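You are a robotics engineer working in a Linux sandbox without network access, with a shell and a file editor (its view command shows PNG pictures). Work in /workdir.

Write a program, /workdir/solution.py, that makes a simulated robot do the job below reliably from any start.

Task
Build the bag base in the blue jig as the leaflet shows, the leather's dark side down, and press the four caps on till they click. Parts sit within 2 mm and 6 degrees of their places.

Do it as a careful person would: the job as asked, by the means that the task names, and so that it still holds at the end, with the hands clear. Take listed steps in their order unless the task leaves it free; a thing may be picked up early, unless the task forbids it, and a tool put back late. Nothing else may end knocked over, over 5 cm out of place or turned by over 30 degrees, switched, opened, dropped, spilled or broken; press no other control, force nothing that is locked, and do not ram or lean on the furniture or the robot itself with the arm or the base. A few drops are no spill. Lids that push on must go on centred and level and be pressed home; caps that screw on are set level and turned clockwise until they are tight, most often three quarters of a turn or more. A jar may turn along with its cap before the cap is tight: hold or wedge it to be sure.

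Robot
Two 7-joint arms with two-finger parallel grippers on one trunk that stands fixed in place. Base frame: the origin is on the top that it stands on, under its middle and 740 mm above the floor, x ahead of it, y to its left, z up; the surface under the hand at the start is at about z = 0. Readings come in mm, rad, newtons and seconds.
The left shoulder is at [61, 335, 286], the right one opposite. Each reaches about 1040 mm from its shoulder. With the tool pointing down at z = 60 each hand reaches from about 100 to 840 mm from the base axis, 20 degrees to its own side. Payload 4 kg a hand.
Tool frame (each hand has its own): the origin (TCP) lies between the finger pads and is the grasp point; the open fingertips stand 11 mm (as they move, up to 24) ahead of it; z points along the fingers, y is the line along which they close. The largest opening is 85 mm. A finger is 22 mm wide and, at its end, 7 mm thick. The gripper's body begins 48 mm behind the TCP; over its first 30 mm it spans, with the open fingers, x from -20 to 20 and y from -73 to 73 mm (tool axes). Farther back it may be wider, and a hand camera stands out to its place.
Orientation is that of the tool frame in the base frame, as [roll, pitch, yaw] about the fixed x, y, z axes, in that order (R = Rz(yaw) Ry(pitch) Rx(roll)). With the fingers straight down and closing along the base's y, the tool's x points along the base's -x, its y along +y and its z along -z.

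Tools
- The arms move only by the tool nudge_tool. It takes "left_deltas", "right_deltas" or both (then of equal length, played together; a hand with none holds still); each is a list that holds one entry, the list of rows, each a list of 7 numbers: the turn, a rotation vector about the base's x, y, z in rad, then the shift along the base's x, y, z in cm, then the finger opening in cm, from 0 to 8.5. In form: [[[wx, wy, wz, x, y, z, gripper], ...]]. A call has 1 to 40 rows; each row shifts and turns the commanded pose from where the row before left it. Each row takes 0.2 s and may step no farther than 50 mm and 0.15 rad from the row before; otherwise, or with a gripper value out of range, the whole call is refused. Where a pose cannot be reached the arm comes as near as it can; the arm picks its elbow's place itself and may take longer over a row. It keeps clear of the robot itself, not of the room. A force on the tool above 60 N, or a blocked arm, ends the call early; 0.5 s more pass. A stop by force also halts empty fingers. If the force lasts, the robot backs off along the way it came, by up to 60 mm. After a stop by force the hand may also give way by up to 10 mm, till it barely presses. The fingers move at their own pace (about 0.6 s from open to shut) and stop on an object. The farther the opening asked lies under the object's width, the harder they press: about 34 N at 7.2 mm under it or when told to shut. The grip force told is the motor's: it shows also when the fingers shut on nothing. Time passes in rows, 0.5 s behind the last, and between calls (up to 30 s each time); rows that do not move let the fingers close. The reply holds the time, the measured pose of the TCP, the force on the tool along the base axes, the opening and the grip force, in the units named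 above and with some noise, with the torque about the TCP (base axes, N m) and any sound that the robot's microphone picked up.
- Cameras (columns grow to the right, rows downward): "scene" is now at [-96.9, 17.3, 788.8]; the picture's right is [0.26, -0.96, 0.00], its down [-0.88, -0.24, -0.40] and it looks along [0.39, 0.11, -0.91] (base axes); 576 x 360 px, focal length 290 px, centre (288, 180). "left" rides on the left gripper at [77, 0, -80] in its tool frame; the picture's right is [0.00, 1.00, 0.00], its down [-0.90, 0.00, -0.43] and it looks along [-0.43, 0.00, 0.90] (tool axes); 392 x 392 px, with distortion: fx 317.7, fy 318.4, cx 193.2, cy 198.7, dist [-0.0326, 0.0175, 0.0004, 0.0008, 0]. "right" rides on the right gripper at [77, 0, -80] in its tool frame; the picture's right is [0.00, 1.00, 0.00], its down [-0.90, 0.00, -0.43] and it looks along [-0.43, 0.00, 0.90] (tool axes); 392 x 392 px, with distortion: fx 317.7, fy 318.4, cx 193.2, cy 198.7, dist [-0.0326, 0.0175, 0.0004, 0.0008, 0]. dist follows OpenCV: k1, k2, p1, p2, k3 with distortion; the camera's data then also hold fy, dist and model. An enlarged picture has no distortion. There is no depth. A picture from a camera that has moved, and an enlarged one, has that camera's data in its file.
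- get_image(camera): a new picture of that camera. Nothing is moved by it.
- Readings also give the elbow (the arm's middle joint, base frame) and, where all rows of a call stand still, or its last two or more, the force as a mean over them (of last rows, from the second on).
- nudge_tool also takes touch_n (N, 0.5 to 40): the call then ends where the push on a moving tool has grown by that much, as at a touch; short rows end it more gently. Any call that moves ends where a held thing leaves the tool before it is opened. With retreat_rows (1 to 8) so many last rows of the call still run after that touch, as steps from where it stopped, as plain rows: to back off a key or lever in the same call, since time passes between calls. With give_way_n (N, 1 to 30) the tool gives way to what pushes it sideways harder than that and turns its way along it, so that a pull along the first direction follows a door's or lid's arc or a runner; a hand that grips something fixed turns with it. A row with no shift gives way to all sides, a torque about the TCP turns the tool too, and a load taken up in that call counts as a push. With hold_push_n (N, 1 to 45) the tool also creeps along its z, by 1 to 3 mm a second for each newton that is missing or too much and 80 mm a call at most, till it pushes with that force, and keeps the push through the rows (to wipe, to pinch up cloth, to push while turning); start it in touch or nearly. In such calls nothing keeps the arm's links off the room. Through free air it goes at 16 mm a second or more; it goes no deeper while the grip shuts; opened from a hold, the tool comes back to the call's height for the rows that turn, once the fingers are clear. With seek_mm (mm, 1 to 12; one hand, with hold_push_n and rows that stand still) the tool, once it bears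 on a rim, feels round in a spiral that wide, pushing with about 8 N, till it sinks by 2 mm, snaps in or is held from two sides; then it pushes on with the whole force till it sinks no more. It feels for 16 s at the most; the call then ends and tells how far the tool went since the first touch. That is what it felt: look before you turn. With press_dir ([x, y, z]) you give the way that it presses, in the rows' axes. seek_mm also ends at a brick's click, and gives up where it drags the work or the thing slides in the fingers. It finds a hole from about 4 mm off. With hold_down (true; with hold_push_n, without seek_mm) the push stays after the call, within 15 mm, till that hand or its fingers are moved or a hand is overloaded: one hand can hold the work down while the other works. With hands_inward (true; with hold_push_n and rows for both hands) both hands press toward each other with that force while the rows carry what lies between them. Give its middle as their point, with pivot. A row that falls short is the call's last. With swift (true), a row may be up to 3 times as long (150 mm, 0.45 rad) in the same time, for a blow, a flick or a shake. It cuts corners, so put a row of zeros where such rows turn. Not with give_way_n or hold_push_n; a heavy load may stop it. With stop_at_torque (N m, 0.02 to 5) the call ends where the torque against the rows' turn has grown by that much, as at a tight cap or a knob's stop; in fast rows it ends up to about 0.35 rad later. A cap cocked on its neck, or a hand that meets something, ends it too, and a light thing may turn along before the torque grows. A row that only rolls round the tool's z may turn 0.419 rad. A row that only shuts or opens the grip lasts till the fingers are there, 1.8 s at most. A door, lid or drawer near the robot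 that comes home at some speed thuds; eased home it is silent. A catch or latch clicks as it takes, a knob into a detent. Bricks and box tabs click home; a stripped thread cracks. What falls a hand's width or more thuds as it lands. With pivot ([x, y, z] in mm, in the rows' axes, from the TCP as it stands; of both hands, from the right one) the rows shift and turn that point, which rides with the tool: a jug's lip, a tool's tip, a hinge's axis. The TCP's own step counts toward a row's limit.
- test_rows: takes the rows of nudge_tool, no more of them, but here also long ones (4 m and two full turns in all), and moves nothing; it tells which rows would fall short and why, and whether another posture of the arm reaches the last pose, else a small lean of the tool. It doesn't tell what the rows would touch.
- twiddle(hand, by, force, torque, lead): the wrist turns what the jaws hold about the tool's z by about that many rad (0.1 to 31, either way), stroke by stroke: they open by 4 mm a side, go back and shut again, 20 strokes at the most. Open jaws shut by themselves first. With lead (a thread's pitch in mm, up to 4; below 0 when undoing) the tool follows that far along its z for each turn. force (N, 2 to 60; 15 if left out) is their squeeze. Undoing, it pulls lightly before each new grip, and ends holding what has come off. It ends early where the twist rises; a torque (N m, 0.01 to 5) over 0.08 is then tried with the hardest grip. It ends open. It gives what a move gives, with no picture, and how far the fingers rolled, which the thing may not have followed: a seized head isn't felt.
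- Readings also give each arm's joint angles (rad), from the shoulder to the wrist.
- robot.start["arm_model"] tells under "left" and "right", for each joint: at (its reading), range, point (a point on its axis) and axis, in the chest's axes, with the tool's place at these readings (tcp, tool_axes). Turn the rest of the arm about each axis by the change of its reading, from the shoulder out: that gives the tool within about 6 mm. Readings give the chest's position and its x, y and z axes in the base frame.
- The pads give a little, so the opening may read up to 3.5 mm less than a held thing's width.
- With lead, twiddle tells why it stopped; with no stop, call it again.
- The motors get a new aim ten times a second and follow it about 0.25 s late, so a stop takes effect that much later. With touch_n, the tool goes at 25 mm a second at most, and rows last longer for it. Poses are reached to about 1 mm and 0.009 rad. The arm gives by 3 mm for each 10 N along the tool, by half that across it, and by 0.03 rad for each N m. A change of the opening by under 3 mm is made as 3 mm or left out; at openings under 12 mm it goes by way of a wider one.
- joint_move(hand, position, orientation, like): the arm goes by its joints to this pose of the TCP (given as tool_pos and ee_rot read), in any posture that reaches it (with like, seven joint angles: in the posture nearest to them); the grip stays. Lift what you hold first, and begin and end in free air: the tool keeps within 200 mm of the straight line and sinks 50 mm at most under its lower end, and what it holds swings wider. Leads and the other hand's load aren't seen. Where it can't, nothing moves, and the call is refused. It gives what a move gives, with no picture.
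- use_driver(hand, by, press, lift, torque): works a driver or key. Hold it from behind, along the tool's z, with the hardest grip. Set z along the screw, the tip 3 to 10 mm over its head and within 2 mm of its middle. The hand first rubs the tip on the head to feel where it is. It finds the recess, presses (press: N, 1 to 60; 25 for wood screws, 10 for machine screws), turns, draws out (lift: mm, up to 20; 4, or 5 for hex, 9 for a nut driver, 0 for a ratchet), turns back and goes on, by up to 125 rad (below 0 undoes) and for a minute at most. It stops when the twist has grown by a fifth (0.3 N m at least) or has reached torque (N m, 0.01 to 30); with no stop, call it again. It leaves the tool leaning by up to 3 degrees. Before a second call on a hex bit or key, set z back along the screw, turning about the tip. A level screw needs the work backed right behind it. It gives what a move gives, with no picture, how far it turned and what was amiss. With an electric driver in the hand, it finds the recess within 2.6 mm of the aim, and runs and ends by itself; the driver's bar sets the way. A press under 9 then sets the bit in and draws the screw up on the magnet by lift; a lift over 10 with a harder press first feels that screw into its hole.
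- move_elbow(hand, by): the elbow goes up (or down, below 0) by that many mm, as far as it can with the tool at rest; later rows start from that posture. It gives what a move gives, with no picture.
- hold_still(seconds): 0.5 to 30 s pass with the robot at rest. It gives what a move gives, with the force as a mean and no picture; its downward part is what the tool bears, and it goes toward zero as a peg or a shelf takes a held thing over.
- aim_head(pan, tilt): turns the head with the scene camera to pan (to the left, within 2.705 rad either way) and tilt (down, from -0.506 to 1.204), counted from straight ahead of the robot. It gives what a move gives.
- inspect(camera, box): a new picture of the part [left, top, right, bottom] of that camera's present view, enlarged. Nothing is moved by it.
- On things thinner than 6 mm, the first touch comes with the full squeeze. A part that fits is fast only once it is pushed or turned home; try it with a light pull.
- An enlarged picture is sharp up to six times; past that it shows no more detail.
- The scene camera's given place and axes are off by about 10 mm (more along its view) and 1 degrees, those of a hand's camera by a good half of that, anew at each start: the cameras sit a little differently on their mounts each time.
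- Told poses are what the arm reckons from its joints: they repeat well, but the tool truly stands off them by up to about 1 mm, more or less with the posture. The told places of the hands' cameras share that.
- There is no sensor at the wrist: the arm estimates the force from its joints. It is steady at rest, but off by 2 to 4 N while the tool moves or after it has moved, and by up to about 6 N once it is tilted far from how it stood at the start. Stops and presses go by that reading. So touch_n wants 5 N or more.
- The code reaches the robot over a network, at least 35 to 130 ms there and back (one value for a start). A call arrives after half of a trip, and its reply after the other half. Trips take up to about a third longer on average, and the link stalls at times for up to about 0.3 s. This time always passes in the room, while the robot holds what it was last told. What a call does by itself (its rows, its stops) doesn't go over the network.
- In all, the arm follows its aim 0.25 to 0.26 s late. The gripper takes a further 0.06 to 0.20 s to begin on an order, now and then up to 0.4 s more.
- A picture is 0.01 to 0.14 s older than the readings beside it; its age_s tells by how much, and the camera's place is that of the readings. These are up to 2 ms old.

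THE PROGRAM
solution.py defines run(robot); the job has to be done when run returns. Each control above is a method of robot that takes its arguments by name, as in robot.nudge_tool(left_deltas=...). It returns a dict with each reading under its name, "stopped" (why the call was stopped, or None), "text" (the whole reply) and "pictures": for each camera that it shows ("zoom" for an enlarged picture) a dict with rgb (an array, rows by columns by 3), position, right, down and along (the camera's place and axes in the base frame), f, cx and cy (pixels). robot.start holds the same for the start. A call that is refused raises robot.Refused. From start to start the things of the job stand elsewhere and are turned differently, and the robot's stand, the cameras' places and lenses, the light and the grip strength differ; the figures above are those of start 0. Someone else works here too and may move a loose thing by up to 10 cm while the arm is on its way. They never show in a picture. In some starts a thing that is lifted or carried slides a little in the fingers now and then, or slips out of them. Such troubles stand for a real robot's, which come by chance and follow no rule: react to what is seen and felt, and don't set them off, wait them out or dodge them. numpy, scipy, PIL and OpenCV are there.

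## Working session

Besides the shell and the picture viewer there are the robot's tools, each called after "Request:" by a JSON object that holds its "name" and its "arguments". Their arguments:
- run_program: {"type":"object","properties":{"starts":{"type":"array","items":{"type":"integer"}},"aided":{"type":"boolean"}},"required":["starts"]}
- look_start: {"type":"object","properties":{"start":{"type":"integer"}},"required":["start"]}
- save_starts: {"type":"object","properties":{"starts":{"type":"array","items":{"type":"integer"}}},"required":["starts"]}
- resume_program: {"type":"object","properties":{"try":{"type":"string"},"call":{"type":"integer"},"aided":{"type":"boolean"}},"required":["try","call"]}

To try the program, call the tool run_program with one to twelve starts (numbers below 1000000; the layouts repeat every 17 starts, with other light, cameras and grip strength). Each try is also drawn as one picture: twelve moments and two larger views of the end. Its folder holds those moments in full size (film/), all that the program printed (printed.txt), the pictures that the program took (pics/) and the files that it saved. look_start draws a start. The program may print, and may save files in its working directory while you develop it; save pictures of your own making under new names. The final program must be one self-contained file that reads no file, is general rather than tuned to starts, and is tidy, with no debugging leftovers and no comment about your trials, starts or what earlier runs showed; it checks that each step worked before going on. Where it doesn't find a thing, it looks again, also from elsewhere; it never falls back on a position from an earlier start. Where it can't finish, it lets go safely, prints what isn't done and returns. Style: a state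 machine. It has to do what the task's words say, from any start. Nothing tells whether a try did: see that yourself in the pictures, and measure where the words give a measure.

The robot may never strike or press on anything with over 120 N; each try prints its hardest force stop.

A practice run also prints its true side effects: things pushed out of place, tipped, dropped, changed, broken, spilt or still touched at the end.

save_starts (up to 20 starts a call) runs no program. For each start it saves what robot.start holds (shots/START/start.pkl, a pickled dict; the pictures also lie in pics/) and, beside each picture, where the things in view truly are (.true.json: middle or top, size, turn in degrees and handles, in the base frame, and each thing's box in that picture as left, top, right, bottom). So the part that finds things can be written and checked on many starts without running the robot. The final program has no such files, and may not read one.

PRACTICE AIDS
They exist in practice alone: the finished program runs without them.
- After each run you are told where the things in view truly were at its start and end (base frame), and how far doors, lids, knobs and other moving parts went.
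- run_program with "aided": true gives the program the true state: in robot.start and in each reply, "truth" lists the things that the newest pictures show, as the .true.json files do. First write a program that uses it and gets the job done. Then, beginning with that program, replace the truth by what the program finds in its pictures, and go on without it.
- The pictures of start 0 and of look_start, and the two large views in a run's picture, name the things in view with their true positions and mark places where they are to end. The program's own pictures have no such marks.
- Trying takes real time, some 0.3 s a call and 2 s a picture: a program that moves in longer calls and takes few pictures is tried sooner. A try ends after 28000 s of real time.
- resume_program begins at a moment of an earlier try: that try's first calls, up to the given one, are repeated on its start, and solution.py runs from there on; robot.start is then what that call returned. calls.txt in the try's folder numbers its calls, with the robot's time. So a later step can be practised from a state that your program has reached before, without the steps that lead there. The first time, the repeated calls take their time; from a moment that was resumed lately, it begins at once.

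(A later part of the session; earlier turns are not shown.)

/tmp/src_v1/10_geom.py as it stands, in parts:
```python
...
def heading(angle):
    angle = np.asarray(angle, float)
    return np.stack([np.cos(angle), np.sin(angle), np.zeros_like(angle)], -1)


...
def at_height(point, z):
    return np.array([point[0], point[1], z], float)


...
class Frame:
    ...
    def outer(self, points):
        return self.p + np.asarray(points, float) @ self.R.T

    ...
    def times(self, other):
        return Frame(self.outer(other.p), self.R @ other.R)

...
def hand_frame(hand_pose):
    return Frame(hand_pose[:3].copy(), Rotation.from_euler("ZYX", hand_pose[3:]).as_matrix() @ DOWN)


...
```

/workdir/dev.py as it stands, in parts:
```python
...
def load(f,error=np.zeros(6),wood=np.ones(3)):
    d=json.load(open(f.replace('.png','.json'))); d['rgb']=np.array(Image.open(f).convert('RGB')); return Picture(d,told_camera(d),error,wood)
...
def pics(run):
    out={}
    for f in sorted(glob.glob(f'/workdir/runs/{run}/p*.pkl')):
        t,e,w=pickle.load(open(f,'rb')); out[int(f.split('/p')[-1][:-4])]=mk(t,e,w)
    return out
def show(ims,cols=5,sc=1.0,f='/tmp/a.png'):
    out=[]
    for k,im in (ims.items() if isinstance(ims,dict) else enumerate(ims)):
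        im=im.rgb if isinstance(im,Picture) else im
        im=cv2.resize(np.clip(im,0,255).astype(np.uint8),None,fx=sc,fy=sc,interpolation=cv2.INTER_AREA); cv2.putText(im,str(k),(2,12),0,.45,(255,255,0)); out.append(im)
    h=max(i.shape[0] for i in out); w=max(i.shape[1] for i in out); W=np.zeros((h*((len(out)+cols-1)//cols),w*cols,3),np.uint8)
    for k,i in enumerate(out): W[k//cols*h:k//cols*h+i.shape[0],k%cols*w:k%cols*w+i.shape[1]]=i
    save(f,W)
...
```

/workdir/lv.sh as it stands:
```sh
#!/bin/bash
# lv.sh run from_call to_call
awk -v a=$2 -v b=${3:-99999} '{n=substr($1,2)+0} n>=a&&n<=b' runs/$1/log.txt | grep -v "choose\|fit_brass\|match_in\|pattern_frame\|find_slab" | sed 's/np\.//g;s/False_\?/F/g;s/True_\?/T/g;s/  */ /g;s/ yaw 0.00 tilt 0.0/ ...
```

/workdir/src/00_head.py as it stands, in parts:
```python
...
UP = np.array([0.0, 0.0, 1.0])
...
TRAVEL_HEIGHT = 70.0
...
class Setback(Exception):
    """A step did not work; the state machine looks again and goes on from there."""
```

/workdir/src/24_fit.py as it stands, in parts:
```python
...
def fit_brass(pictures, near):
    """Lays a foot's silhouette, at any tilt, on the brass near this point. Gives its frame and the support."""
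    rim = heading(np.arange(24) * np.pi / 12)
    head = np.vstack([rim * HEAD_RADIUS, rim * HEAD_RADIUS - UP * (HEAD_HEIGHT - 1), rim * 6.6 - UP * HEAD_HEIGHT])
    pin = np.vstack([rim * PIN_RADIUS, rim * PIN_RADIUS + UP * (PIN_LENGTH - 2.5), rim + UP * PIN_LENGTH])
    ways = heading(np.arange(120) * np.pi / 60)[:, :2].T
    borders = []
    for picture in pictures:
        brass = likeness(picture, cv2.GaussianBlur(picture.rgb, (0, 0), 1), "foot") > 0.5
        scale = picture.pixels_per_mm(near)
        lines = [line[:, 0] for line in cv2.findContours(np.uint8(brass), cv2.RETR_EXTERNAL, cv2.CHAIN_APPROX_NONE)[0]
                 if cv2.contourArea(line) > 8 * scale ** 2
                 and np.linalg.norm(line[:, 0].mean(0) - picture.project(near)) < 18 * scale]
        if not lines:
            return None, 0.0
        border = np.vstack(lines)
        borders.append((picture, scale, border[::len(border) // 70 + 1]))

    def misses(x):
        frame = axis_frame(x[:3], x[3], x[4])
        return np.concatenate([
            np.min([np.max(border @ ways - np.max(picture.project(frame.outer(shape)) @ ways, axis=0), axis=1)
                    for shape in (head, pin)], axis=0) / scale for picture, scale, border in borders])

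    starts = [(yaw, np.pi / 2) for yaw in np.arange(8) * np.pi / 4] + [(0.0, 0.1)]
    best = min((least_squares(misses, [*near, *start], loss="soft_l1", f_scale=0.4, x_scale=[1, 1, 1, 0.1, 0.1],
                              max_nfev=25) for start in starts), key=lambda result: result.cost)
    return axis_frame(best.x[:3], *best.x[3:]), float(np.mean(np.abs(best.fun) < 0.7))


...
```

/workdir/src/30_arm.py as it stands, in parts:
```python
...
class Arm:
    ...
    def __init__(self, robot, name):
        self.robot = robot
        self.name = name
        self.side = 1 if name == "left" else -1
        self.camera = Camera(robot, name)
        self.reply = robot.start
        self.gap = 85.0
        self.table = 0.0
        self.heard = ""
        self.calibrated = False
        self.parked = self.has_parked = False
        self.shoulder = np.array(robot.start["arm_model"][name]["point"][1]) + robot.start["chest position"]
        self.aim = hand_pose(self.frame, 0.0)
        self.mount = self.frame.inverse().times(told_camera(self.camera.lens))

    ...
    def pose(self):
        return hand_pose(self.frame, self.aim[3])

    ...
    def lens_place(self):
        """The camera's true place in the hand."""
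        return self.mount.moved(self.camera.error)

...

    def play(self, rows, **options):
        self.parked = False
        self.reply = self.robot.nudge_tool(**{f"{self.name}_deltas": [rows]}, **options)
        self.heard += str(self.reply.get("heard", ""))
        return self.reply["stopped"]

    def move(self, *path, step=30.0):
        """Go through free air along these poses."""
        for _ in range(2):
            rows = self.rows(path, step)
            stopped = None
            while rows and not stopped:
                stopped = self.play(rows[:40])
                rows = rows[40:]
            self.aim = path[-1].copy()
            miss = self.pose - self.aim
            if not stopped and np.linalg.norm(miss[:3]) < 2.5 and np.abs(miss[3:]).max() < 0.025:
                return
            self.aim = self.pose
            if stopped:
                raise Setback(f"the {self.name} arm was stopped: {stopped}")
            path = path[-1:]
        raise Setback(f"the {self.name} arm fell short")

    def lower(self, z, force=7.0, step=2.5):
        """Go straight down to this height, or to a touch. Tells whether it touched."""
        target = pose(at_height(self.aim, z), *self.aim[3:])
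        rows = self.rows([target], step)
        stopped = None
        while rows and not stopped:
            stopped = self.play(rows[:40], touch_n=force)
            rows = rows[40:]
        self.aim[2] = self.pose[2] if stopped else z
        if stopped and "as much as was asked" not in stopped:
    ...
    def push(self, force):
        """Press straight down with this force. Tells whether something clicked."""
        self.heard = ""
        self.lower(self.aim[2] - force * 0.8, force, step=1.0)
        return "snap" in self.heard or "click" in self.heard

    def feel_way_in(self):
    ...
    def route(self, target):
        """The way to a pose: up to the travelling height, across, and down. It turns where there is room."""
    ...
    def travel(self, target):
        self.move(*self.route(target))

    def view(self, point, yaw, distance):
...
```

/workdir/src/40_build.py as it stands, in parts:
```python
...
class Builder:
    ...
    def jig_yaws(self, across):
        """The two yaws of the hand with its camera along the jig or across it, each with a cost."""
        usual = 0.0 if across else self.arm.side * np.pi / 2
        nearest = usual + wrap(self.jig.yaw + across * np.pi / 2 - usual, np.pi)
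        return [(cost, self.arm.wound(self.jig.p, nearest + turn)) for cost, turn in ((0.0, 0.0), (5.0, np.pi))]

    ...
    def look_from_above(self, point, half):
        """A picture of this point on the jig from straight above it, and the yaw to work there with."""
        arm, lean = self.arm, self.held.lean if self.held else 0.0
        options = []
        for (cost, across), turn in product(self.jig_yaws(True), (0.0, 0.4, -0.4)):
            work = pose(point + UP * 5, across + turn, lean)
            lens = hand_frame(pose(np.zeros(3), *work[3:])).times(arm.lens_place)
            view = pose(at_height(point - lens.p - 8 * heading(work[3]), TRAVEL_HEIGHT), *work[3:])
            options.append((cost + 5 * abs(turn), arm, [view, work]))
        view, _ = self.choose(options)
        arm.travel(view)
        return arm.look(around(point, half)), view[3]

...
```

```bash
cd /workdir && W=190 ./lv.sh 021_start9 60 270
```

```text
[62] locate_circle -> (F([209.57 23.8 28. ]), 1.00)
[62] locate_circle -> (F([239.58 23.94 28. ]), 1.00)
[62] locate_circle -> (F([ 210.45 -126.36 28. ]), 1.00)
[62] locate_circle -> (F([ 240.43 -126.18 28. ]), 1.00)
[62] calibrate_camera -> ([ 0.63 -2.49 5.16 0. -0. 0.01], F([225. -51.39 28. ] yaw 89.98 tilt 0.0), 0.08)
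[66] locate_circle -> (F([211.22 30. 28. ]), 1.00)
[66] locate_circle -> (F([241.22 30.07 28. ]), 1.00)
[66] locate_circle -> (F([ 211.47 -120.03 28. ]), 1.00)
[66] locate_circle -> (F([ 241.44 -120.04 28. ]), 1.00)
[66] calibrate_camera -> ([ 5.45 1.59 7.07 0. -0. 0.01], F([219.86 -46.96 28. ] yaw 90.01 tilt 0.0), 0.10)
[70] locate_circle -> (F([204.77 27.79 28. ]), 1.00)
[70] locate_circle -> (F([234.83 27.82 28. ]), 1.00)
[70] locate_circle -> (F([ 204.98 -122.73 28. ]), 1.00)
[70] locate_circle -> (F([ 235.05 -122.64 28. ]), 1.00)
[70] calibrate_camera -> ([ 5.58 1.21 7.1 0. -0. 0.01], F([219.75 -47.1 28. ] yaw 89.99 tilt 0.0), 0.22)
[74] locate_circle -> (F([205.11 28.25 28. ]), 1.00)
[74] locate_circle -> (F([235.15 28.11 28. ]), 1.00)
[74] locate_circle -> (F([ 204.79 -122.16 28. ]), 1.00)
[74] locate_circle -> (F([ 234.8 -122.11 28. ]), 1.00)
[74] calibrate_camera -> ([ 5.88 1.34 7.18 0. -0. 0.01], F([219.79 -47.1 28. ] yaw 89.96 tilt 0.0), 0.23)
[78] locate_circle -> (F([204.83 28.1 28. ]), 1.00)
[78] locate_circle -> (F([234.82 28.04 28. ]), 1.00)
[78] locate_circle -> (F([ 204.67 -122. 28. ]), 1.00)
[78] locate_circle -> (F([ 234.71 -122.08 28. ]), 1.00)
[78] calibrate_camera -> ([ 5.87 1.43 7.18 0. -0. 0.01], F([219.79 -47.09 28. ] yaw 89.96 tilt 0.0), 0.22)
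[80] == inspect left 100.7 0 0 0 
[84] == seek left 104.2 0 0 0 
[91] measure_foot -> F([ 203.9 -376.81 18. ])
[91] == grasp left 112.5 0 0 0 
[97] settle 3 [ 203.9 -376.81 38. 2.62 0. 0. ] [ 0. 0.22 -0.7 -0.4 0. -0.59]
[98] lower 21.00 F [ 204.01 -376.89 20.4 2.62 0. -0. ] [-0.5, -1.5, 1.1] 14.5
[99] grip (0.0,) 4.1 35.3
[100] == fit_foot left 126.3 0 0 0 F([-0.09 -0. 2.6 ] yaw 180.00 tilt 180.0)
[104] truth foot(270,25,65 y165 t0)
[104] locate_circle -> (F([204.89 27.65 28. ]), 0.85)
[108] settle 3 [204.8 27.65 45.6 0. 0. 0. ] [ 0.05 -0.09 0.4 2.39 2. -5.59]
[109] lower 28.90 T [204.15 27.17 39.7 0. 0. -0.01] [-0.9, -2.1, 1.5] 4.1
[109] insert [204.89 27.65 28. ] -0.10 [-0.09 -0. 2.6 ] part [204.24 27.15 37.1 ]
[112] == fit_foot left 159.1 0 0 0 F([-0.09 -0. 2.6 ] yaw 180.00 tilt 180.0)
[116] truth foot(270,24,67 y170 t5)
[116] locate_circle -> (F([204.84 27.71 28. ]), 0.92)
[118] settle 1 [204.74 27.71 45.6 0. 0. 0. ] [-0.15 0.18 -1.2 2.39 0. 3.59]
[119] lower 28.60 T [205.45 27.59 38.6 0. -0. 0. ] [0.7, -0.7, 1.3] 4.1
[119] insert [204.84 27.71 28. ] 1.00 [-0.09 -0. 2.6 ] part [205.54 27.6 36. ]
[122] == fit_foot left 186.0 0 0 0 F([-0.09 -0. 2.6 ] yaw 180.00 tilt 180.0)
[126] truth foot(271,24,67 y169 t1)
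[126] locate_circle -> (F([204.78 27.84 28. ]), 0.90)
[131] settle 4 [205.89 27.84 45.6 0. 0. 0. ] [ 0.15 -0.12 0.1 2.39 7. 0.59]
[132] lower 28.52 T [205.41 27.81 40.7 0. 0.01 0. ] [-1.5, -1.2, 1.6] 4.1
[132] insert [204.78 27.84 28. ] -1.10 [-0.09 -0. 2.6 ] part [205.48 27.82 38.1 ]
[133] STOP stopped in row 5 (left hand): it sank and bears again, or is held from two sides; the commanded pose is now the measured one
[135] grip (14.0,) 13.9 0.0
[136] == inspect left 208.8 1 0 0 
[140] truth foot(205,27,35 y170 t0)
[140] locate -> (F([204.61 27.62 32. ]), 0.90)
[140] == seek left 211.9 1 0 0 
[147] measure_foot -> F([ 296.97 -206.25 18. ])
[147] == grasp left 219.1 1 0 0 
[150] settle 1 [ 296.97 -206.25 38. 0. 0. 0. ] [-0.42 -0.09 0. -3.59 2. -1.59]
[151] lower 21.00 F [ 296.55 -205.39 20.3 -0. 0. 0. ] [0.5, -1.7, 1.9] 13.9
[152] grip (0.0,) 4.1 35.3
[153] == fit_foot left 226.9 1 0 0 F([-0.48 -0. 3.4 ] yaw 180.00 tilt 179.8)
[157] locate_circle -> (F([234.97 27.33 28. ]), 0.90)
[162] settle 4 [234.5 27.33 46.4 0. 0. -0. ] [-0. 0.19 0.5 -1.61 -4. 0.59]
[163] lower 29.82 T [234.25 27.01 35.9 -0. 0. 0. ] [0.3, -1.3, 1.5] 4.1
[163] insert [234.97 27.33 28. ] 4.50 [-0.48 -0. 3.4 ] part [234.72 27.02 32.5 ]
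[165] grip (14.0,) 13.9 0.1
[166] == inspect left 242.4 2 0 0 
[170] truth foot(235,27,35 y-169 t0)
[170] locate -> (F([204.99 27.37 32. ]), 0.90)
[170] locate -> (F([235.19 27.21 32. ]), 0.88)
[170] == seek left 245.8 2 0 0 
[177] measure_foot -> F([ 115.2 -189.3 7.65] yaw 2.55 tilt 90.5)
[177] == grasp left 254.3 2 0 0 
[182] settle 3 [ 102.71 -189.86 19.55 0.44 0. 0. ] [-0.12 -0.53 0.05 1.02 0. 0.59]
[183] lower 2.51 T [ 102.92 -191.53 13.4 0.45 0. -0. ] [-0.3, -1.1, 1.7] 13.6
[183] !! Setback the fingers met something beside the foot
[183] == recover left 263.9 2 0 0 
[185] grip (23.6,) 23.6 0.1
[186] == survey left 268.6 2 0 0 
[191] truth foot(112,-187,8 y-89 t90)
[197] {'leather': [[346.0, 228.0]], 'stiffener': [[168.0, 226.0]], 'lining': [[256.0, 226.0]], 'foot': [[120.0, -159.0], [121.0, -189.0]], 'cap': [[300.0, -293.0], [298.0, -241.0], [305.0, -
[197] == inspect left 275.4 2 0 0 
[202] locate -> (F([204.97 27.49 32. ]), 0.90)
[202] locate -> (F([235.22 27.3 32. ]), 0.90)
[202] == seek left 287.6 2 0 0 
[209] measure_foot -> F([ 114.58 -156.71 7.54] yaw 179.71 tilt 90.0)
[209] == grasp left 296.8 2 0 0 
[212] settle 1 [ 102.08 -156.65 21.15 -0.21 -0.2 0. ] [ 0.1 0.2 0.42 -1.55 3. -3.59]
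[213] lower 4.15 F [ 102.34 -156.71 4.07 -0.21 -0.2 -0. ] [-0.3, -2.0, 0.7] 14.5
[214] grip (0.0,) 4.1 35.0
[215] == set_down left 308.3 2 0 0 F([-12.43 0. -1.04] yaw 180.00 tilt 101.4)
[219] lower 14.27 T [320.51 -46.73 31.08 1.57 1.05 -0. ] [-0.8, -1.1, 0.0] 4.1
[221] grip (28.0,) 28.1 0.0
[223] == seek left 325.2 2 0 0 
[227] truth foot(321,-37,21 y105 t0)
[230] measure_foot -> F([320.73 -36.41 18. ])
[230] == grasp left 330.8 2 0 0 
[233] settle 1 [320.73 -36.41 38. 1.57 0. 0. ] [-0.24 0.26 -0.4 0.8 -2. 0.59]
[234] lower 21.00 F [320.89 -36.05 20.9 1.57 -0. 0. ] [1.5, -0.6, 0.9] 13.9
[235] grip (0.0,) 4.1 35.9
[236] == fit_foot left 338.5 2 0 0 F([0.46 0. 2.9 ] yaw 180.00 tilt 179.9)
[240] locate_circle -> (F([ 205.04 -122.25 28. ]), 1.00)
[245] settle 4 [ 205.5 -122.25 45.9 0. -0. 0. ] [ 0.15 -0.06 -0. 0.39 0. -0.59]
[246] lower 29.30 T [ 205.45 -121.91 34.9 0. -0. -0. ] [1.0, -0.6, 1.2] 4.1
[246] insert [ 205.04 -122.25 28. ] 5.00 [0.46 0. 2.9 ] part [ 204.99 -121.92 32. ]
[248] grip (14.0,) 13.9 0.1
[249] == inspect left 355.4 3 0 0 
[253] truth foot(205,-122,35 y15 t0)
[253] locate -> (F([204.91 27.5 32. ]), 0.90)
[253] locate -> (F([235.08 27.28 32. ]), 0.90)
[253] locate -> (F([ 205.31 -122.05 32. ]), 0.90)
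[253] == seek left 358.8 3 0 0 
[260] measure_foot -> F([ 114.87 -186.24 7.11] yaw -176.65 tilt 87.0)
[260] == grasp left 368.4 3 0 0 
[263] settle 1 [ 102.42 -186.97 21.37 0.06 0.2 0. ] [-0.25 -0.36 0.32 1.13 3. -1.59]
[264] lower 4.37 F [ 102.57 -187.33 4.49 0.06 0.2 -0. ] [0.1, -0.5, 2.3] 13.9
[265] grip (0.0,) 4.1 35.6
[266] == set_down left 380.1 3 0 0 F([-11.51 0. -5.25] yaw 0.00 tilt 81.3)
[268] STOP stopped in row 19 (left hand): the held thing left the tool; the commanded pose is now the measured one
[268] !! Setback the left arm was stopped: stopped in row 19 (left hand): the held thing left the tool; the commanded pose is now the measured one
[268] == recover left 384.6 3 0 0 F([-11.51 0. -5.25] yaw 0.00 tilt 81.3)
[270] grip (10.0,) 10.0 0.0
[270] == survey left 387.1 3 0 0 
```

```bash
cd /workdir && sed -n '108,112p;119,121p;132,134p' runs/021_start9/calls.txt | cut -c1-400; ls runs/021_start9 | grep -v pkl; grep -c . runs/021_start9/printed.txt; W=190 ./lv.sh 021_start8 125 150;  W=190 ./lv.sh 021_start8 230 305
```

```text
108 137.6 s nudge_tool
109 139.7 s nudge_tool
110 156.9 s nudge_tool
111 158.3 s nudge_tool
112 159.1 s nudge_tool
119 166.6 s nudge_tool
120 183.6 s nudge_tool
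121 185.2 s nudge_tool
132 196.3 s nudge_tool
133 205.4 s nudge_tool
134 206.2 s nudge_tool
calls.txt
film
film.png
log.txt
pics
printed.txt
solution.py
7
[146] !! Setback the left arm fell short
[146] == recover left 177.7 1 0 0 
[148] grip (50.8,) 50.8 0.0
[148] == survey left 180.2 1 0 0 
[230] == inspect left 290.5 3 0 0 
[234] truth foot(205,-122,35 y-19 t0)
[234] locate -> (F([205.99 27.39 32. ]), 0.90)
[234] locate -> (F([235.45 26.84 32. ]), 0.90)
[234] locate -> (F([ 205.15 -122.65 32. ]), 0.90)
[234] == seek left 294.0 3 0 0 
[259] !! Setback the left arm fell short
[259] == recover left 322.1 3 0 0 
[261] grip (50.8,) 50.8 0.0
[261] == survey left 324.6 3 0 0 
[272] {'leather': [[346.0, 226.0]], 'stiffener': [[168.0, 222.0]], 'lining': [[258.0, 222.0]], 'foot': [[131.0, -278.0]], 'cap': [[297.0, -289.0], [296.0, -238.0], [299.0, -339.0], [301.0, -
[272] == inspect left 330.8 3 0 0 
[277] locate -> (F([205.88 27.4 32. ]), 0.90)
[277] locate -> (F([235.37 26.86 32. ]), 0.90)
[277] locate -> (F([ 205.12 -122.62 32. ]), 0.90)
[277] == seek left 343.1 3 0 0 
[302] !! Setback the left arm fell short
[302] == recover left 370.3 3 0 0 
[304] grip (50.5,) 50.5 0.1
[304] == survey left 372.8 3 0 0 
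```

```bash
cd /workdir && W=190 ./lv.sh 021_start2 84 140;  W=190 ./lv.sh 021_start2 270 420
```

```text
[86] == seek left 103.5 0 0 0 
[93] measure_foot -> None
[93] !! Setback the foot could not be measured
[93] == recover left 111.5 0 0 0 
[95] grip (50.0,) 49.9 0.0
[96] == survey left 114.9 0 0 0 
[102] truth foot(182,-321,21 y90 t0)
[107] {'leather': [[342.0, 270.0]], 'stiffener': [[168.0, 270.0]], 'lining': [[256.0, 268.0]], 'foot': [[188.0, -319.0], [378.0, -252.0], [170.0, -236.0], [140.0, -151.0]], 'cap': [[295.0, -
[107] == inspect left 121.5 0 0 0 
[112] == seek left 133.3 0 0 0 
[123] measure_foot -> F([ 181.75 -321.24 18. ])
[123] == grasp right 152.5 0 0 0 
[127] settle 2 [ 181.75 -321.24 41.2 -3.14 -0.4 0. ] [0.09 0.18 0.56 2. 4. 1.59]
[128] lower 24.84 F [ 181.74 -320.96 24.46 -3.14 -0.4 0. ] [-1.4, -1.6, 0.0] 14.4
[129] grip (0.0,) 4.0 22.4
[130] == fit_foot right 161.0 0 0 0 F([2.37 0. 5.9 ] yaw 180.00 tilt 157.3)
[134] truth foot(303,75,67 y-90 t0)
[134] locate_circle -> (F([198.06 67.57 28. ]), 0.00)
[134] !! Setback the pocket is not where it was seen
[134] == recover right 168.3 0 0 0 F([2.37 0. 5.9 ] yaw 180.00 tilt 157.3)
[135] == find_jig right 169.5 0 0 0 F([2.37 0. 5.9 ] yaw 180.00 tilt 157.3)
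[136] STOP stopped in row 9 (right hand): the held thing left the tool; the commanded pose is now the measured one
[136] !! Setback the right arm was stopped: stopped in row 9 (right hand): the held thing left the tool; the commanded pose is now the measured one
[136] == recover right 171.6 0 0 0 F([2.37 0. 5.9 ] yaw 180.00 tilt 157.3)
[138] grip (10.0,) 10.0 0.1
[138] == survey right 174.0 0 0 0 
[275] measure_foot -> F([ 136.09 -152.73 18. ])
[275] == grasp right 358.6 2 0 0 
[279] settle 2 [ 136.09 -152.73 39.6 0.52 0.2 0. ] [ 0.04 -0.43 0.18 -2.01 1. 1.59]
[280] lower 22.72 F [ 135.42 -153.15 23.08 0.52 0.2 0. ] [-0.3, 1.9, 0.8] 13.7
[281] grip (0.0,) 4.0 23.3
[282] == fit_foot right 367.3 2 0 0 F([-1.72 0. 4.94] yaw 180.00 tilt 168.5)
[284] STOP stopped in row 4 (right hand): the held thing left the tool; the commanded pose is now the measured one
[284] !! Setback the right arm was stopped: stopped in row 4 (right hand): the held thing left the tool; the commanded pose is now the measured one
[284] == recover right 368.6 2 0 0 F([-1.72 0. 4.94] yaw 180.00 tilt 168.5)
[286] grip (10.0,) 10.0 0.0
[286] == survey right 371.0 2 0 0 
[291] truth foot(137,-152,21 y101 t0)
[297] {'leather': [[342.0, 270.0]], 'stiffener': [[168.0, 270.0]], 'lining': [[256.0, 268.0]], 'foot': [[170.0, -236.0], [141.0, -150.0]], 'cap': [[295.0, -235.0], [294.0, -185.0], [296.0, -
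[297] == inspect right 378.5 2 0 0 
[302] locate -> (F([205.57 78.18 32. ]), 0.90)
[302] locate -> (F([235.5 78.29 32. ]), 0.90)
[302] == seek right 391.2 2 0 0 
[309] measure_foot -> F([ 165.17 -238.06 18. ])
[309] == grasp right 398.7 2 0 0 
[313] settle 2 [ 165.17 -238.06 41.2 0. 0.4 0. ] [ 0.34 -0.38 0.51 -1.59 2. -6.59]
[314] lower 24.69 F [ 165.01 -238.64 24.01 -0. 0.4 -0.01] [1.4, 1.3, -0.8] 14.4
[315] grip (0.0,) 4.0 22.8
[316] == fit_foot right 407.4 2 0 0 F([-2.02 0. 5.89] yaw 180.00 tilt 157.0)
[318] STOP stopped in row 9 (right hand): the held thing left the tool; the commanded pose is now the measured one
[318] !! Setback the right arm was stopped: stopped in row 9 (right hand): the held thing left the tool; the commanded pose is now the measured one
[318] == recover right 409.8 2 0 0 F([-2.02 0. 5.89] yaw 180.00 tilt 157.0)
[320] grip (10.0,) 10.0 0.2
[321] == survey right 413.4 2 0 0 
[326] truth foot(211,-141,21 y77 t0)
[332] {'leather': [[342.0, 270.0]], 'stiffener': [[168.0, 270.0]], 'lining': [[256.0, 268.0]], 'foot': [[215.0, -138.0], [141.0, -150.0]], 'cap': [[295.0, -235.0], [294.0, -185.0], [296.0, -
[332] == inspect right 419.9 2 0 0 
[337] locate -> (F([205.51 78.44 32. ]), 0.90)
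[337] locate -> (F([235.42 78.51 32. ]), 0.90)
[337] == seek right 431.3 2 0 0 
[344] measure_foot -> F([ 211.29 -140.43 18. ])
[344] == grasp right 438.9 2 0 0 
[348] settle 2 [ 211.29 -140.43 38. 0. 0. 0. ] [ 0.19 -0.09 -0.4 1.59 5. 3.59]
[349] lower 21.40 F [ 211.48 -139.71 21. 0. 0.01 0. ] [0.1, -0.2, 0.2] 14.4
[350] grip (0.0,) 4.0 22.9
[351] == fit_foot right 450.0 2 0 0 F([ 0.13 -0. 2.7 ] yaw 180.00 tilt 179.8)
[355] locate_circle -> (F([205.17 -71.7 28. ]), 1.00)
[361] settle 5 [205.31 -71.7 45.7 0. 0. 0. ] [-0.13 0.34 -0.5 -3.8 2. 1.59]
[362] lower 28.79 T [205.78 -71.36 34.7 -0. 0.01 0. ] [0.5, 0.3, 0.9] 4.0
[362] insert [205.17 -71.7 28. ] 5.00 [ 0.13 -0. 2.7 ] part [205.64 -71.36 32. ]
[364] grip (14.0,) 13.9 0.1
[365] == inspect right 465.1 3 0 0 
[369] truth foot(206,-72,35 y77 t0)
[369] locate -> (F([205.71 78.27 32. ]), 0.90)
[369] locate -> (F([235.67 78.41 32. ]), 0.88)
[369] locate -> (F([205.8 -71.28 32. ]), 0.90)
[369] == seek right 468.4 3 0 0 
[376] measure_foot -> F([ 137.04 -152.24 18. ])
[376] == grasp right 475.0 3 0 0 
[380] settle 2 [ 137.04 -152.24 39.6 0.52 0.2 0. ] [ 0.34 0.08 0.27 -0.01 -1. 0.59]
[381] lower 22.73 F [ 137.38 -152.26 23.07 0.52 0.2 0. ] [-0.5, -0.4, -0.2] 13.9
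[382] grip (0.0,) 4.0 23.1
[383] == fit_foot right 483.6 3 0 0 F([-0.74 0. 5.13] yaw 180.00 tilt 168.6)
[387] locate_circle -> (F([235.14 -71.59 28. ]), 0.96)
[393] settle 5 [235.43 -71.59 48.17 0. 0.2 0. ] [-0.29 -0.14 0.12 3.39 5. -0.41]
[394] lower 30.98 T [235.04 -71.93 36.9 0. 0.2 -0. ] [1.5, -0.7, 0.6] 4.0
[394] insert [235.14 -71.59 28. ] 5.27 [-0.74 0. 5.13] part [234.73 -71.94 31.73]
[396] grip (14.0,) 13.9 0.0
[397] == inspect right 499.7 4 0 0 
[401] truth foot(235,-72,35 y71 t0)
[401] locate -> (F([205.62 78.2 32. ]), 0.90)
[401] locate -> (F([235.54 78.28 32. ]), 0.88)
[401] locate -> (F([205.66 -71.42 32. ]), 0.90)
[401] locate -> (F([235.28 -71.84 32. ]), 0.90)
[401] == seek right 503.2 4 0 0 
[405] fit xyzw -> (F([347.74 273.16 25.49] yaw 89.87 tilt 0.0), 0.98)
[405] fit xyzuvw -> (F([347.74 273.15 25.56] yaw 89.87 tilt 0.1), 0.98)
[405] == grasp right 507.9 4 0 0 
[410] settle 3 [347.74 273.15 24.81 -1.57 0. 0. ] [ 0.04 0.5 0.09 0.5 -2. -0.59]
[411] lower 14.79 F [348.19 273.15 14.8 -1.57 -0. -0. ] [1.9, 1.1, -1.5] 68.4
[412] grip (50.0,) 55.9 15.8
[413] == fit_panel right 517.0 4 0 0 F([ 0.28 -0. -10.86] yaw 180.00 tilt 179.9)
[417] truth leather(305,76,120 y-90 t0)
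[420] truth leather(305,-73,120 y-90 t0)
[420] locate -> (F([204.85 78.1 32. ]), 0.90)
[420] locate -> (F([234.89 78.2 32. ]), 0.90)
[420] locate -> (F([205.05 -71.32 32. ]), 0.90)
[420] locate -> (F([234.72 -71.76 32. ]), 0.90)
```

```bash
cd /workdir && python -c "
from dev import *
P=pics('021_start2')
show({k:P[k] for k in P if 86<k<136 and P[k].rgb.shape[0]==P[k].rgb.shape[1]},cols=4,sc=0.75)
print([ (k,P[k].rgb.shape) for k in P if 86<k<136])
"
```

```text
[(90, (392, 392, 3)), (93, (392, 392, 3)), (102, (360, 576, 3)), (103, (360, 576, 3)), (104, (360, 576, 3)), (105, (360, 576, 3)), (106, (360, 576, 3)), (107, (360, 576, 3)), (112, (392, 392, 3)), (120, (392, 392, 3)), (123, (392, 392, 3)), (134, (392, 392, 3))]
```

View /tmp/a.png

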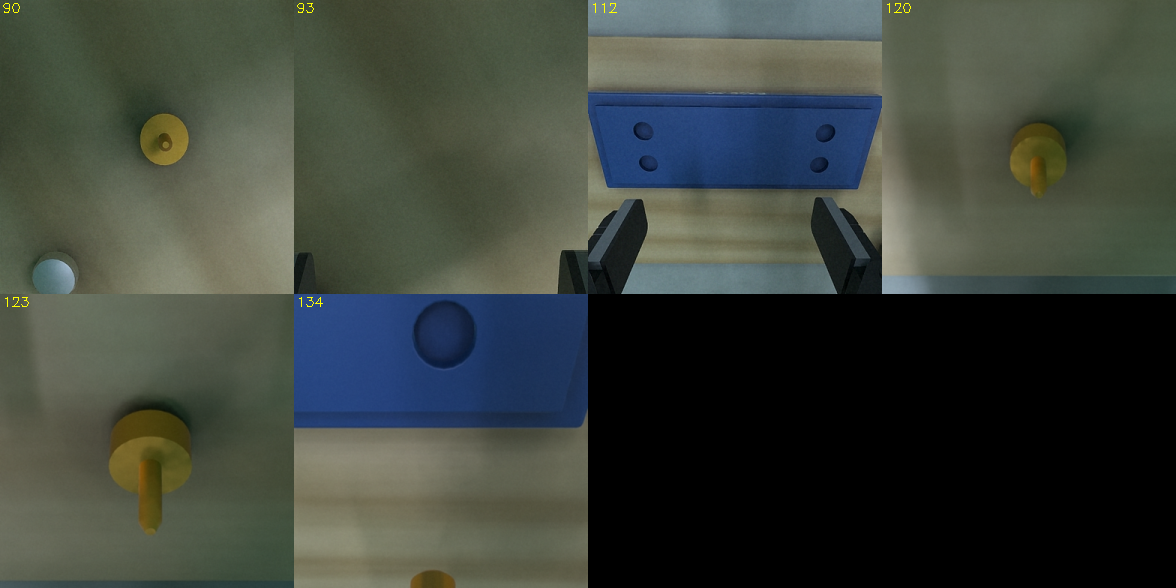

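```bash
cd /workdir && for s in 0 9 2; do echo == $s; W=170 ./lv.sh 021_start$s 380 640 | grep -A5 "insert.*47\. \]" | grep -v "==\|truth" | tail -22; done
```

```text
== 0
[405] insert [205.74 128.01 47. ] 3.17 [ 0.45 -0. -7.23] part [206.11 128.18 51.43]
[406] HEARD heard: snap ["right joints allow a turn about the tool's z of", 'heard', 'stopped in row 15 (right hand)']
[406] lower 24.20 T [206.27 128.44 41.9 -0.01 -0.01 0. ] [1.5, 0.7, -0.6] 14.9
[408] grip (24.0,) 23.9 0.1
--
[444] insert [235.6 127.63 47. ] 3.05 [ 0.13 0. -6.65] part [235.3 127.99 51.55]
[445] HEARD heard: snap ["right joints allow a turn about the tool's z of", 'heard', 'stopped in row 17 (right hand)']
[445] lower 24.90 T [235.33 127.64 41.9 0.01 0. 0. ] [-0.1, -0.3, -1.3] 14.9
[447] grip (24.0,) 23.9 0.1
--
[478] insert [204.68 -22.09 47. ] 2.88 [-0.07 0. -6.92] part [204.97 -22.14 51.72]
[479] HEARD heard: snap ["right joints allow a turn about the tool's z of", 'heard', 'stopped in row 13 (right hand)']
[479] lower 24.80 T [205.1 -21.71 41.9 0. -0. 0. ] [0.2, 0.0, 1.5] 14.9
[481] grip (24.0,) 24.5 0.1
--
[510] insert [234.84 -22.34 47. ] 2.89 [ 0.16 0. -7.51] part [234.79 -22.66 51.71]
[511] HEARD heard: snap ["right joints allow a turn about the tool's z of", 'heard', 'stopped in row 13 (right hand)']
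[511] lower 24.20 T [234.91 -22.11 42.2 -0. -0.01 -0. ] [0.1, -0.9, -0.3] 14.9
[513] grip (24.0,) 24.5 0.0
== 9
[417] locate xyw -> (F([219.88 -47.96 39. ] yaw 90.01 tilt 0.0), 0.85)
[417] fit xyzvw -> (F([219.68 -47.91 39.36] yaw 89.95 tilt 0.1), 0.85)
--
[478] insert [219.74 -47.77 47. ] 5.16 [ -0.05 -0. -10.74] part [219.92 -47.67 44.84]
[480] grip (68.0,) 68.0 0.1
[485] locate xyw -> (F([220.33 -47.71 42. ] yaw 89.76 tilt 0.0), 0.87)
[485] fit xyzvw -> (F([220.03 -47.62 42.5 ] yaw 89.67 tilt 0.1), 0.87)
--
[514] insert [204.96 27.13 47. ] 3.30 [ 1.36 -0. -5.78] part [204.4 27.49 51.3 ]
[515] HEARD heard: snap ["right joints allow a turn about the tool's z of", 'heard', 'stopped in row 13 (right hand)']
[515] lower 25.36 T [205.3 27.74 44.26 0. 0.2 0. ] [-0.1, 0.2, 1.8] 14.8
[517] grip (24.0,) 24.5 0.1
--
[546] insert [234.78 27.33 47. ] 3.61 [-0.05 0. -6.59] part [234.58 27.39 50.99]
[547] HEARD heard: snap ["right joints allow a turn about the tool's z of", 'heard', 'stopped in row 15 (right hand)']
[547] lower 24.40 T [235.15 28.09 42.1 0. -0. -0. ] [-0.2, 0.1, -1.3] 14.8
[549] grip (24.0,) 24.5 0.1
--
[621] insert [ 205. -122.41 47. ] 3.13 [-0.33 0. -7.97] part [ 205. -121.92 51.47]
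[622] HEARD heard: snap ["right joints allow a turn about the tool's z of", 'heard', 'stopped in row 10 (right hand)']
[622] lower 23.50 T [ 204.97 -122.23 42.4 0. -0. -0.01] [-1.0, -1.3, 1.4] 14.8
[624] grip (24.0,) 23.6 0.0
== 2
[460] insert [219.89 2.76 47. ] 7.16 [74.88 0. 1.21] part [219.64 2.75 42.84]
[462] grip (68.0,) 68.8 0.0
[467] locate xyw -> (F([220.71 2.09 39. ] yaw 89.81 tilt 0.0), 0.87)
[467] fit xyzvw -> (F([220.46 2.32 39.43] yaw 89.68 tilt 0.2), 0.86)
--
[497] insert [219.91 2.19 47. ] 1.44 [ 0.01 -0. -14.25] part [220.3 1.87 48.56]
[505] fit xyw -> (F([219.7 2.18 39. ] yaw 89.87 tilt 0.0), 0.72)
--
[513] insert [219.7 2.18 47. ] 6.75 [-0.03 -0. -9.84] part [219.89 1.89 43.25]
[515] grip (68.0,) 68.4 0.0
[520] locate xyw -> (F([220.33 2.13 42. ] yaw 89.91 tilt 0.0), 0.82)
[520] fit xyzvw -> (F([220.02 2.28 42.5 ] yaw 89.73 tilt 0.3), 0.86)
--
[549] insert [205.14 77.92 47. ] 3.21 [ 0.26 -0. -7.79] part [205.58 78.13 51.39]
[550] lower 23.60 T [206.07 78.14 42.4 -0.01 -0. 0. ] [1.7, 0.2, 2.6] 14.8
[552] HEARD heard: snap ['left_mean force', 'right_mean force', "right joints allow a turn about the tool's z of", 'heard']
[552] grip (24.0,) 24.4 0.0
--
[594] insert [235.43 78.47 47. ] 2.39 [ 0.34 -0. -7.41] part [235.36 78.41 52.21]
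[595] lower 24.80 T [235.9 79.41 42.4 -0. 0. 0. ] [-1.2, 1.4, 2.1] 14.8
[597] HEARD heard: snap ['left_mean force', 'right_mean force', "right joints allow a turn about the tool's z of", 'heard']
[597] grip (24.0,) 24.0 0.1
```

```bash
cd /workdir && ls shots | head -30; python - <<'E'
import json,glob
f=sorted(glob.glob('shots/0/pics/*scene*.true.json'))[0]
d=json.load(open(f))
for t in (d if isinstance(d,list) else d.get('things',d)):
    print(t)
E
W=200 ./lv.sh 021_start2 520 600
```

```text
0
1
10
11
12
13
14
15
16
2
3
4
5
6
7
8
9
{'name': 'brown leather panel', 'centre': [348.0, 323.0, 23.0], 'size': [200.0, 56.0, 4.0], 'yaw': -90.0, 'tilt': 0, 'foot_top_z': [21.0, 25.0], 'box': [197, 114, 262, 142]}
{'name': 'grey stiffener panel', 'centre': [172.0, 323.0, 23.0], 'size': [200.0, 56.0, 3.0], 'yaw': -90.0, 'tilt': 0, 'foot_top_z': [21.0, 24.0], 'box': [181, 163, 245, 195]}
{'name': 'red lining panel', 'centre': [260.0, 323.0, 23.0], 'size': [200.0, 56.0, 3.0], 'yaw': -90.0, 'tilt': 0, 'foot_top_z': [21.0, 24.0], 'box': [186, 138, 254, 168]}
{'name': 'thread spool', 'centre': [635.0, -307.0, 32.0], 'size': [42.0, 42.0, 64.0], 'yaw': -90.0, 'tilt': 0, 'foot_top_z': [0.0, 65.0], 'box': [431, 85, 454, 108]}
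{'name': 'thread spool', 'centre': [650.0, -387.0, 32.0], 'size': [42.0, 42.0, 64.0], 'yaw': -90.0, 'tilt': 0, 'foot_top_z': [0.0, 65.0], 'box': [456, 86, 480, 109]}
{'name': 'bag base leaflet', 'centre': [524.0, 367.0, 133.0], 'size': [420.0, 193.0, 265.0], 'yaw': -83.0, 'tilt': 0, 'foot_top_z': [0.0, 265.0], 'box': [148, 0, 300, 116]}
{'name': 'bag base board', 'centre': [260.0, 53.0, 11.0], 'size': [780.0, 250.0, 21.0], 'yaw': -90.0, 'tilt': 0, 'foot_top_z': [0.0, 21.0], 'box': [178, 113, 444, 251]}
{'name': 'thread spool', 'centre': [640.0, -467.0, 32.0], 'size': [42.0, 42.0, 64.0], 'yaw': -90.0, 'tilt': 0, 'foot_top_z': [0.0, 65.0], 'box': [480, 94, 506, 117]}
{'name': 'blue base jig', 'centre': [220.0, 53.0, 19.0], 'size': [240.0, 90.0, 19.0], 'yaw': -90.0, 'tilt': 0, 'foot_top_z': [9.0, 28.0], 'box': [260, 163, 349, 212]}
[520] truth lining(220,2,40 y-90 t0) foot(235,-73,35 y72 t0) foot(205,77,35 y73 t0) foot(236,77,35 y-17 t0)
[520] locate xyw -> (F([220.33 2.13 42. ] yaw 89.91 tilt 0.0), 0.82)
[520] fit xyzvw -> (F([220.02 2.28 42.5 ] yaw 89.73 tilt 0.3), 0.86)
[520] == seek right 637.5 4 3 0 
[527] measure_cap -> F([ 290.14 -236.98 22.73])
[527] == grasp right 645.4 4 3 0 
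[531] settle 2 [ 290.14 -236.98 26.33 -0.52 0. 0. ] [-0.02 0.26 -0.73 -1.99 1. 3.59]
[532] lower 15.77 F [ 290.62 -236.91 15.8 -0.53 0. 0. ] [0.7, 0.4, 0.7] 24.4
[533] grip (0.0,) 14.8 27.1
[534] == fit_cap right 653.2 4 3 0 F([ 0.26 -0. -6.93] yaw 180.00 tilt 179.9)
[538] locate -> (F([205.14 77.92 47. ]), 1.00)
[541] truth cap(205,76,62 y-61 t0)
[541] fit z -> (F([204.51 76.68 65.49] yaw -0.38 tilt 0.1), 0.77)
[541] fit z -> (F([204.51 76.67 63.44] yaw -0.38 tilt 0.1), 0.35)
[541] fit z -> (F([204.51 76.67 60.68] yaw -0.38 tilt 0.1), 0.17)
[548] settle 7 [205.39 77.92 49.81 -0. 0. 0. ] [ 0.08 0.01 -0.21 -0.83 -4. 1.59]
[549] lower 35.85 T [205.85 78.14 43.6 -0.01 -0. 0. ] [1.1, 0.2, 0.1] 14.8
[549] insert [205.14 77.92 47. ] 3.21 [ 0.26 -0. -7.79] part [205.58 78.13 51.39]
[550] lower 23.60 T [206.07 78.14 42.4 -0.01 -0. 0. ] [1.7, 0.2, 2.6] 14.8
[552] HEARD heard: snap ['left_mean force', 'right_mean force', "right joints allow a turn about the tool's z of", 'heard']
[552] grip (24.0,) 24.4 0.0
[553] == inspect right 676.2 4 3 0 
[557] truth cap(206,77,48 y-67 t0)
[557] locate xyw -> (F([220.12 2.11 42. ] yaw 89.77 tilt 0.0), 0.72)
[557] fit xyzvw -> (F([219.79 2.47 42.56] yaw 89.52 tilt 0.4), 0.77)
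[557] == press right 679.3 4 3 0 
[561] locate_circle -> (F([205.68 77.83 50.5 ]), 0.90)
[563] lower 46.50 T [205.5 77.04 52.1 -0.01 -0. 0. ] [1.3, 0.6, 1.3] 0.0
[564] lower 20.10 T [206.34 80. 51.9 -0.01 -0.01 0.01] [1.2, -0.6, 3.9] 0.0
[566] == inspect right 693.3 4 3 1 
[570] truth leather(220,4,34 y-90 t0) stiffener(220,4,37 y-90 t0) lining(220,4,40 y-90 t0) cap(206,78,48 y-67 t0)
[570] == seek right 696.8 4 3 1 
[577] measure_cap -> F([ 290.06 -186.68 23.18])
[577] == grasp right 703.7 4 3 1 
[580] settle 1 [ 290.06 -186.68 26.78 -0. 0. 0. ] [ 0.44 -0.13 -0.18 -3.59 0. -0.59]
[581] lower 16.78 F [ 290.4 -186.61 16.3 -0. 0. -0. ] [1.7, 0.1, 0.4] 23.6
[582] grip (0.0,) 14.8 26.9
[583] == fit_cap right 710.1 4 3 1 F([ 0.34 -0. -7.08] yaw 180.00 tilt 180.0)
[587] locate -> (F([235.43 78.47 47. ]), 1.00)
[590] truth cap(236,78,60 y-90 t0)
[590] fit z -> (F([235.26 77.81 64.51] yaw 0.26 tilt 0.0), 0.77)
[590] fit z -> (F([235.26 77.81 64.51] yaw 0.26 tilt 0.0), 0.77)
[590] fit z -> (F([235.26 77.81 59.57] yaw 0.26 tilt 0.0), 0.21)
[593] settle 3 [235.77 78.47 50.19 0. 0. 0. ] [-0.27 -0.15 -0.09 -1.61 0. 0.59]
[594] lower 36.49 T [235.7 78.41 44.8 -0. 0. 0. ] [0.2, 1.4, 0.7] 14.8
[594] insert [235.43 78.47 47. ] 2.39 [ 0.34 -0. -7.41] part [235.36 78.41 52.21]
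[595] lower 24.80 T [235.9 79.41 42.4 -0. 0. 0. ] [-1.2, 1.4, 2.1] 14.8
[597] HEARD heard: snap ['left_mean force', 'right_mean force', "right joints allow a turn about the tool's z of", 'heard']
[597] grip (24.0,) 24.0 0.1
[598] == inspect right 729.4 4 3 1 
```

```bash
cd /workdir && grep -h -o '{[^{]*cap[^}]*}' shots/*/pics/*.true.json | head -5;  python - <<'E'
import json,glob
seen=set()
for f in sorted(glob.glob('shots/*/pics/*.true.json'))+sorted(glob.glob('runs/021_start0/pics/*.true.json')):
    d=json.load(open(f))
    for t in (d if isinstance(d,list) else d.get('things',d)):
        if 'cap' in t['name'] or 'foot' in t['name']:
            k=(t['name'],tuple(t['size']),tuple(t['foot_top_z']),t['centre'][2])
            if k not in seen: seen.add(k); print(k)
E
ls runs/021_start0/pics | head; cat runs/021_start0/printed.txt
```

```text
{"name": "silver rivet cap", "centre": [290.0, -237.0, 19.0], "size": [15.0, 15.0, 8.0], "yaw": -90.0, "tilt": 0, "foot_top_z": [15.0, 24.0]}
{"name": "silver rivet cap", "centre": [290.0, -287.0, 19.0], "size": [15.0, 15.0, 8.0], "yaw": -90.0, "tilt": 0, "foot_top_z": [15.0, 24.0]}
{"name": "silver rivet cap", "centre": [290.0, -337.0, 19.0], "size": [15.0, 15.0, 8.0], "yaw": -90.0, "tilt": 0, "foot_top_z": [15.0, 24.0]}
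{"name": "silver rivet cap", "centre": [290.0, -387.0, 19.0], "size": [15.0, 15.0, 8.0], "yaw": -90.0, "tilt": 0, "foot_top_z": [15.0, 24.0]}
{"name": "silver rivet cap", "centre": [290.0, -237.0, 19.0], "size": [15.0, 15.0, 8.0], "yaw": -90.0, "tilt": 0, "foot_top_z": [15.0, 24.0], "box": [301, -1, 317, 8]}
('brass bag foot', (15.0, 15.0, 24.0), (-3.0, 18.0), 7.0)
('silver rivet cap', (15.0, 15.0, 8.0), (15.0, 24.0), 19.0)
('brass bag foot', (15.0, 15.0, 24.0), (9.0, 33.0), 21.0)
('brass bag foot', (15.0, 15.0, 24.0), (0.0, 24.0), 12.0)
('brass bag foot', (15.0, 15.0, 24.0), (-1.0, 16.0), 7.0)
000_left.json
000_left.png
000_right.json
000_right.png
000_scene.json
000_scene.png
007_scene.json
007_scene.png
008_zoom.json
008_zoom.png
Setback: the fingers met something beside the foot
Setback: the fingers met something beside the foot
The bag base is built, and its four caps are pressed home.
```

```bash
cd /workdir && python - <<'E'
import re
def sub(f,a,b,n=1):
    s=open(f).read(); assert s.count(a)>=1,(f,a); open(f,'w').write(s.replace(a,b) if n==0 else s.replace(a,b,n))
# (a) a foot cannot stand on its pin
sub('src/24_fit.py','''    best = min((least_squares(misses, [*near, *start], loss="soft_l1", f_scale=0.4, x_scale=[1, 1, 1, 0.1, 0.1],
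                              max_nfev=25) for start in starts), key=lambda result: result.cost)''',
'''    most = np.array([np.inf] * 4 + [2.1])  # a foot cannot stand on its pin
    best = min((least_squares(misses, [*near, *start], bounds=(-most, most), loss="soft_l1", f_scale=0.4,
                              x_scale=[1, 1, 1, 0.1, 0.1], max_nfev=25) for start in starts), key=lambda found: found.cost)''')
# (b)
sub('src/40_build.py','''        arm, lean = self.arm, self.held.lean if self.held else 0.0
        options = []
        for (cost, across), turn in product(self.jig_yaws(True), (0.0, 0.4, -0.4)):
            work = pose(point + UP * 5, across + turn, lean)
            lens = hand_frame(pose(np.zeros(3), *work[3:])).times(arm.lens_place)
            view = pose(at_height(point - lens.p - 8 * heading(work[3]), TRAVEL_HEIGHT), *work[3:])
            options.append((cost + 5 * abs(turn), arm, [view, work]))''',
'''        arm, lean = self.arm, self.held.lean if self.held else 0.0
        options = []
        for (cost, across), turn in product(self.jig_yaws(True), (0.0, 0.4, -0.4)):
            view = pose(np.zeros(3), across + turn, max(lean, 0.0))
            view[:3] = at_height(point - hand_frame(view).outer(arm.lens_place.p) - 8 * heading(view[3]), TRAVEL_HEIGHT)
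            options.append((cost + 5 * abs(turn), arm, [view, pose(point + UP * 5, view[3], lean)]))''')
# (c)
sub('src/30_arm.py','''    def play(self, rows, **options):
        self.parked = False
        self.reply = self.robot.nudge_tool(**{f"{self.name}_deltas": [rows]}, **options)
        self.heard += str(self.reply.get("heard", ""))
        return self.reply["stopped"]

    def move(self, *path, step=30.0):
        """Go through free air along these poses."""
        for _ in range(2):
            rows = self.rows(path, step)
            stopped = None
            while rows and not stopped:
                stopped = self.play(rows[:40])
                rows = rows[40:]
            self.aim = path[-1].copy()
            miss = self.pose - self.aim
            if not stopped and np.linalg.norm(miss[:3]) < 2.5 and np.abs(miss[3:]).max() < 0.025:
                return
            self.aim = self.pose
            if stopped:
                raise Setback(f"the {self.name} arm was stopped: {stopped}")
            path = path[-1:]
        raise Setback(f"the {self.name} arm fell short")

    def lower(self, z, force=7.0, step=2.5):
        """Go straight down to this height, or to a touch. Tells whether it touched."""
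        target = pose(at_height(self.aim, z), *self.aim[3:])
        rows = self.rows([target], step)
        stopped = None
        while rows and not stopped:
            stopped = self.play(rows[:40], touch_n=force)
            rows = rows[40:]
''','''    def play(self, rows, **options):
        """Run the rows. Gives why they were stopped, or None."""
        self.parked = False
        for first in range(0, len(rows), 40):
            self.reply = self.robot.nudge_tool(**{f"{self.name}_deltas": [rows[first:first + 40]]}, **options)
            self.clicked |= "snap" in self.reply.get("heard", "") or "click" in self.reply.get("heard", "")
            if self.reply["stopped"]:
                return self.reply["stopped"]
        return None

    def move(self, *path, step=30.0, slack=3.0):
        """Go through free air along these poses, to within `slack` of the last."""
        for way in (path, path[-1:]):
            stopped = self.play(self.rows(way, step))
            self.aim = path[-1].copy()
            miss = np.abs((self.pose - self.aim) * [1, 1, 1, 120, 120, 120]).max()
            if stopped or miss > 3:
                self.aim = self.pose
            if stopped:
                raise Setback(f"the {self.name} arm was stopped: {stopped}")
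            if miss <= slack:
                return
        raise Setback(f"the {self.name} arm fell short")

    def lower(self, z, force=7.0, step=2.5):
        """Go straight down to this height, or to a touch. Tells whether it touched."""
        stopped = self.play(self.rows([pose(at_height(self.aim, z), *self.aim[3:])], step), touch_n=force)
''')
sub('src/30_arm.py','''        """Press straight down with this force. Tells whether something clicked."""
        self.heard = ""
        self.lower(self.aim[2] - force * 0.8, force, step=1.0)
        return "snap" in self.heard or "click" in self.heard
''','''        """Press straight down with this force, and listen for a click from now on."""
        self.lower(self.aim[2] - force * 0.8, force, step=1.0)
''')
sub('src/30_arm.py','''Press straight down with this force, and listen for a click from now on.''','''Press straight down with this force.''')
sub('src/30_arm.py','''        self.heard = ""
''','''        self.clicked = False  # set when the microphone picks up a click
''')
sub('src/30_arm.py','''        self.move(*self.route(target))
''','''        self.move(*self.route(target), slack=20.0)
''')
E
grep -h "HEARD" runs/0*/log.txt | sed 's/.*HEARD//; s/\[.*//' | sort | uniq -c; for d in runs/0*; do [ -f $d/log.txt ] && echo -n "$(basename $d):$(grep -c 'STOP.*left the tool' $d/log.txt) "; done; echo; W=200 ./lv.sh 021_start9 560 600 | grep "truth\|==\|measure"
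```

```text
      1  heard: pop 
     12  heard: snap 
010_start1:0 010_start10:0 010_start14:0 010_start2:0 010_start7:0 010_start9:0 011_start14:0 011_start7:0 012_start0:0 012_start2:0 013_start0:0 013_start2:0 014_start0:0 015_start0:0 015_start2:1 018_start0:0 018_start2:2 021_start0:0 021_start2:4 021_start8:0 021_start9:3 
[561] measure_cap -> F([ 290.05 -387.01 23.05])
[561] == grasp right 739.6 4 3 2 
[568] == fit_cap right 751.4 4 3 2 F([-0.69 -0. -6.65] yaw 180.00 tilt 179.9)
[570] STOP stopped in row 25 (right hand): the held thing left the tool; the commanded pose is now the measured one
[570] !! Setback the right arm was stopped: stopped in row 25 (right hand): the held thing left the tool; the commanded pose is now the measured one
[570] == recover right 756.9 4 3 2 F([-0.69 -0. -6.65] yaw 180.00 tilt 179.9)
[573] == survey right 760.3 4 3 2 
[578] truth cap(264,-203,13 y-40 t0)
[584] == inspect right 765.3 4 3 2 
[589] == seek right 776.5 4 3 2 
[596] measure_cap -> F([ 263.37 -202.72 16.6 ])
[596] == grasp right 784.5 4 3 2 
```

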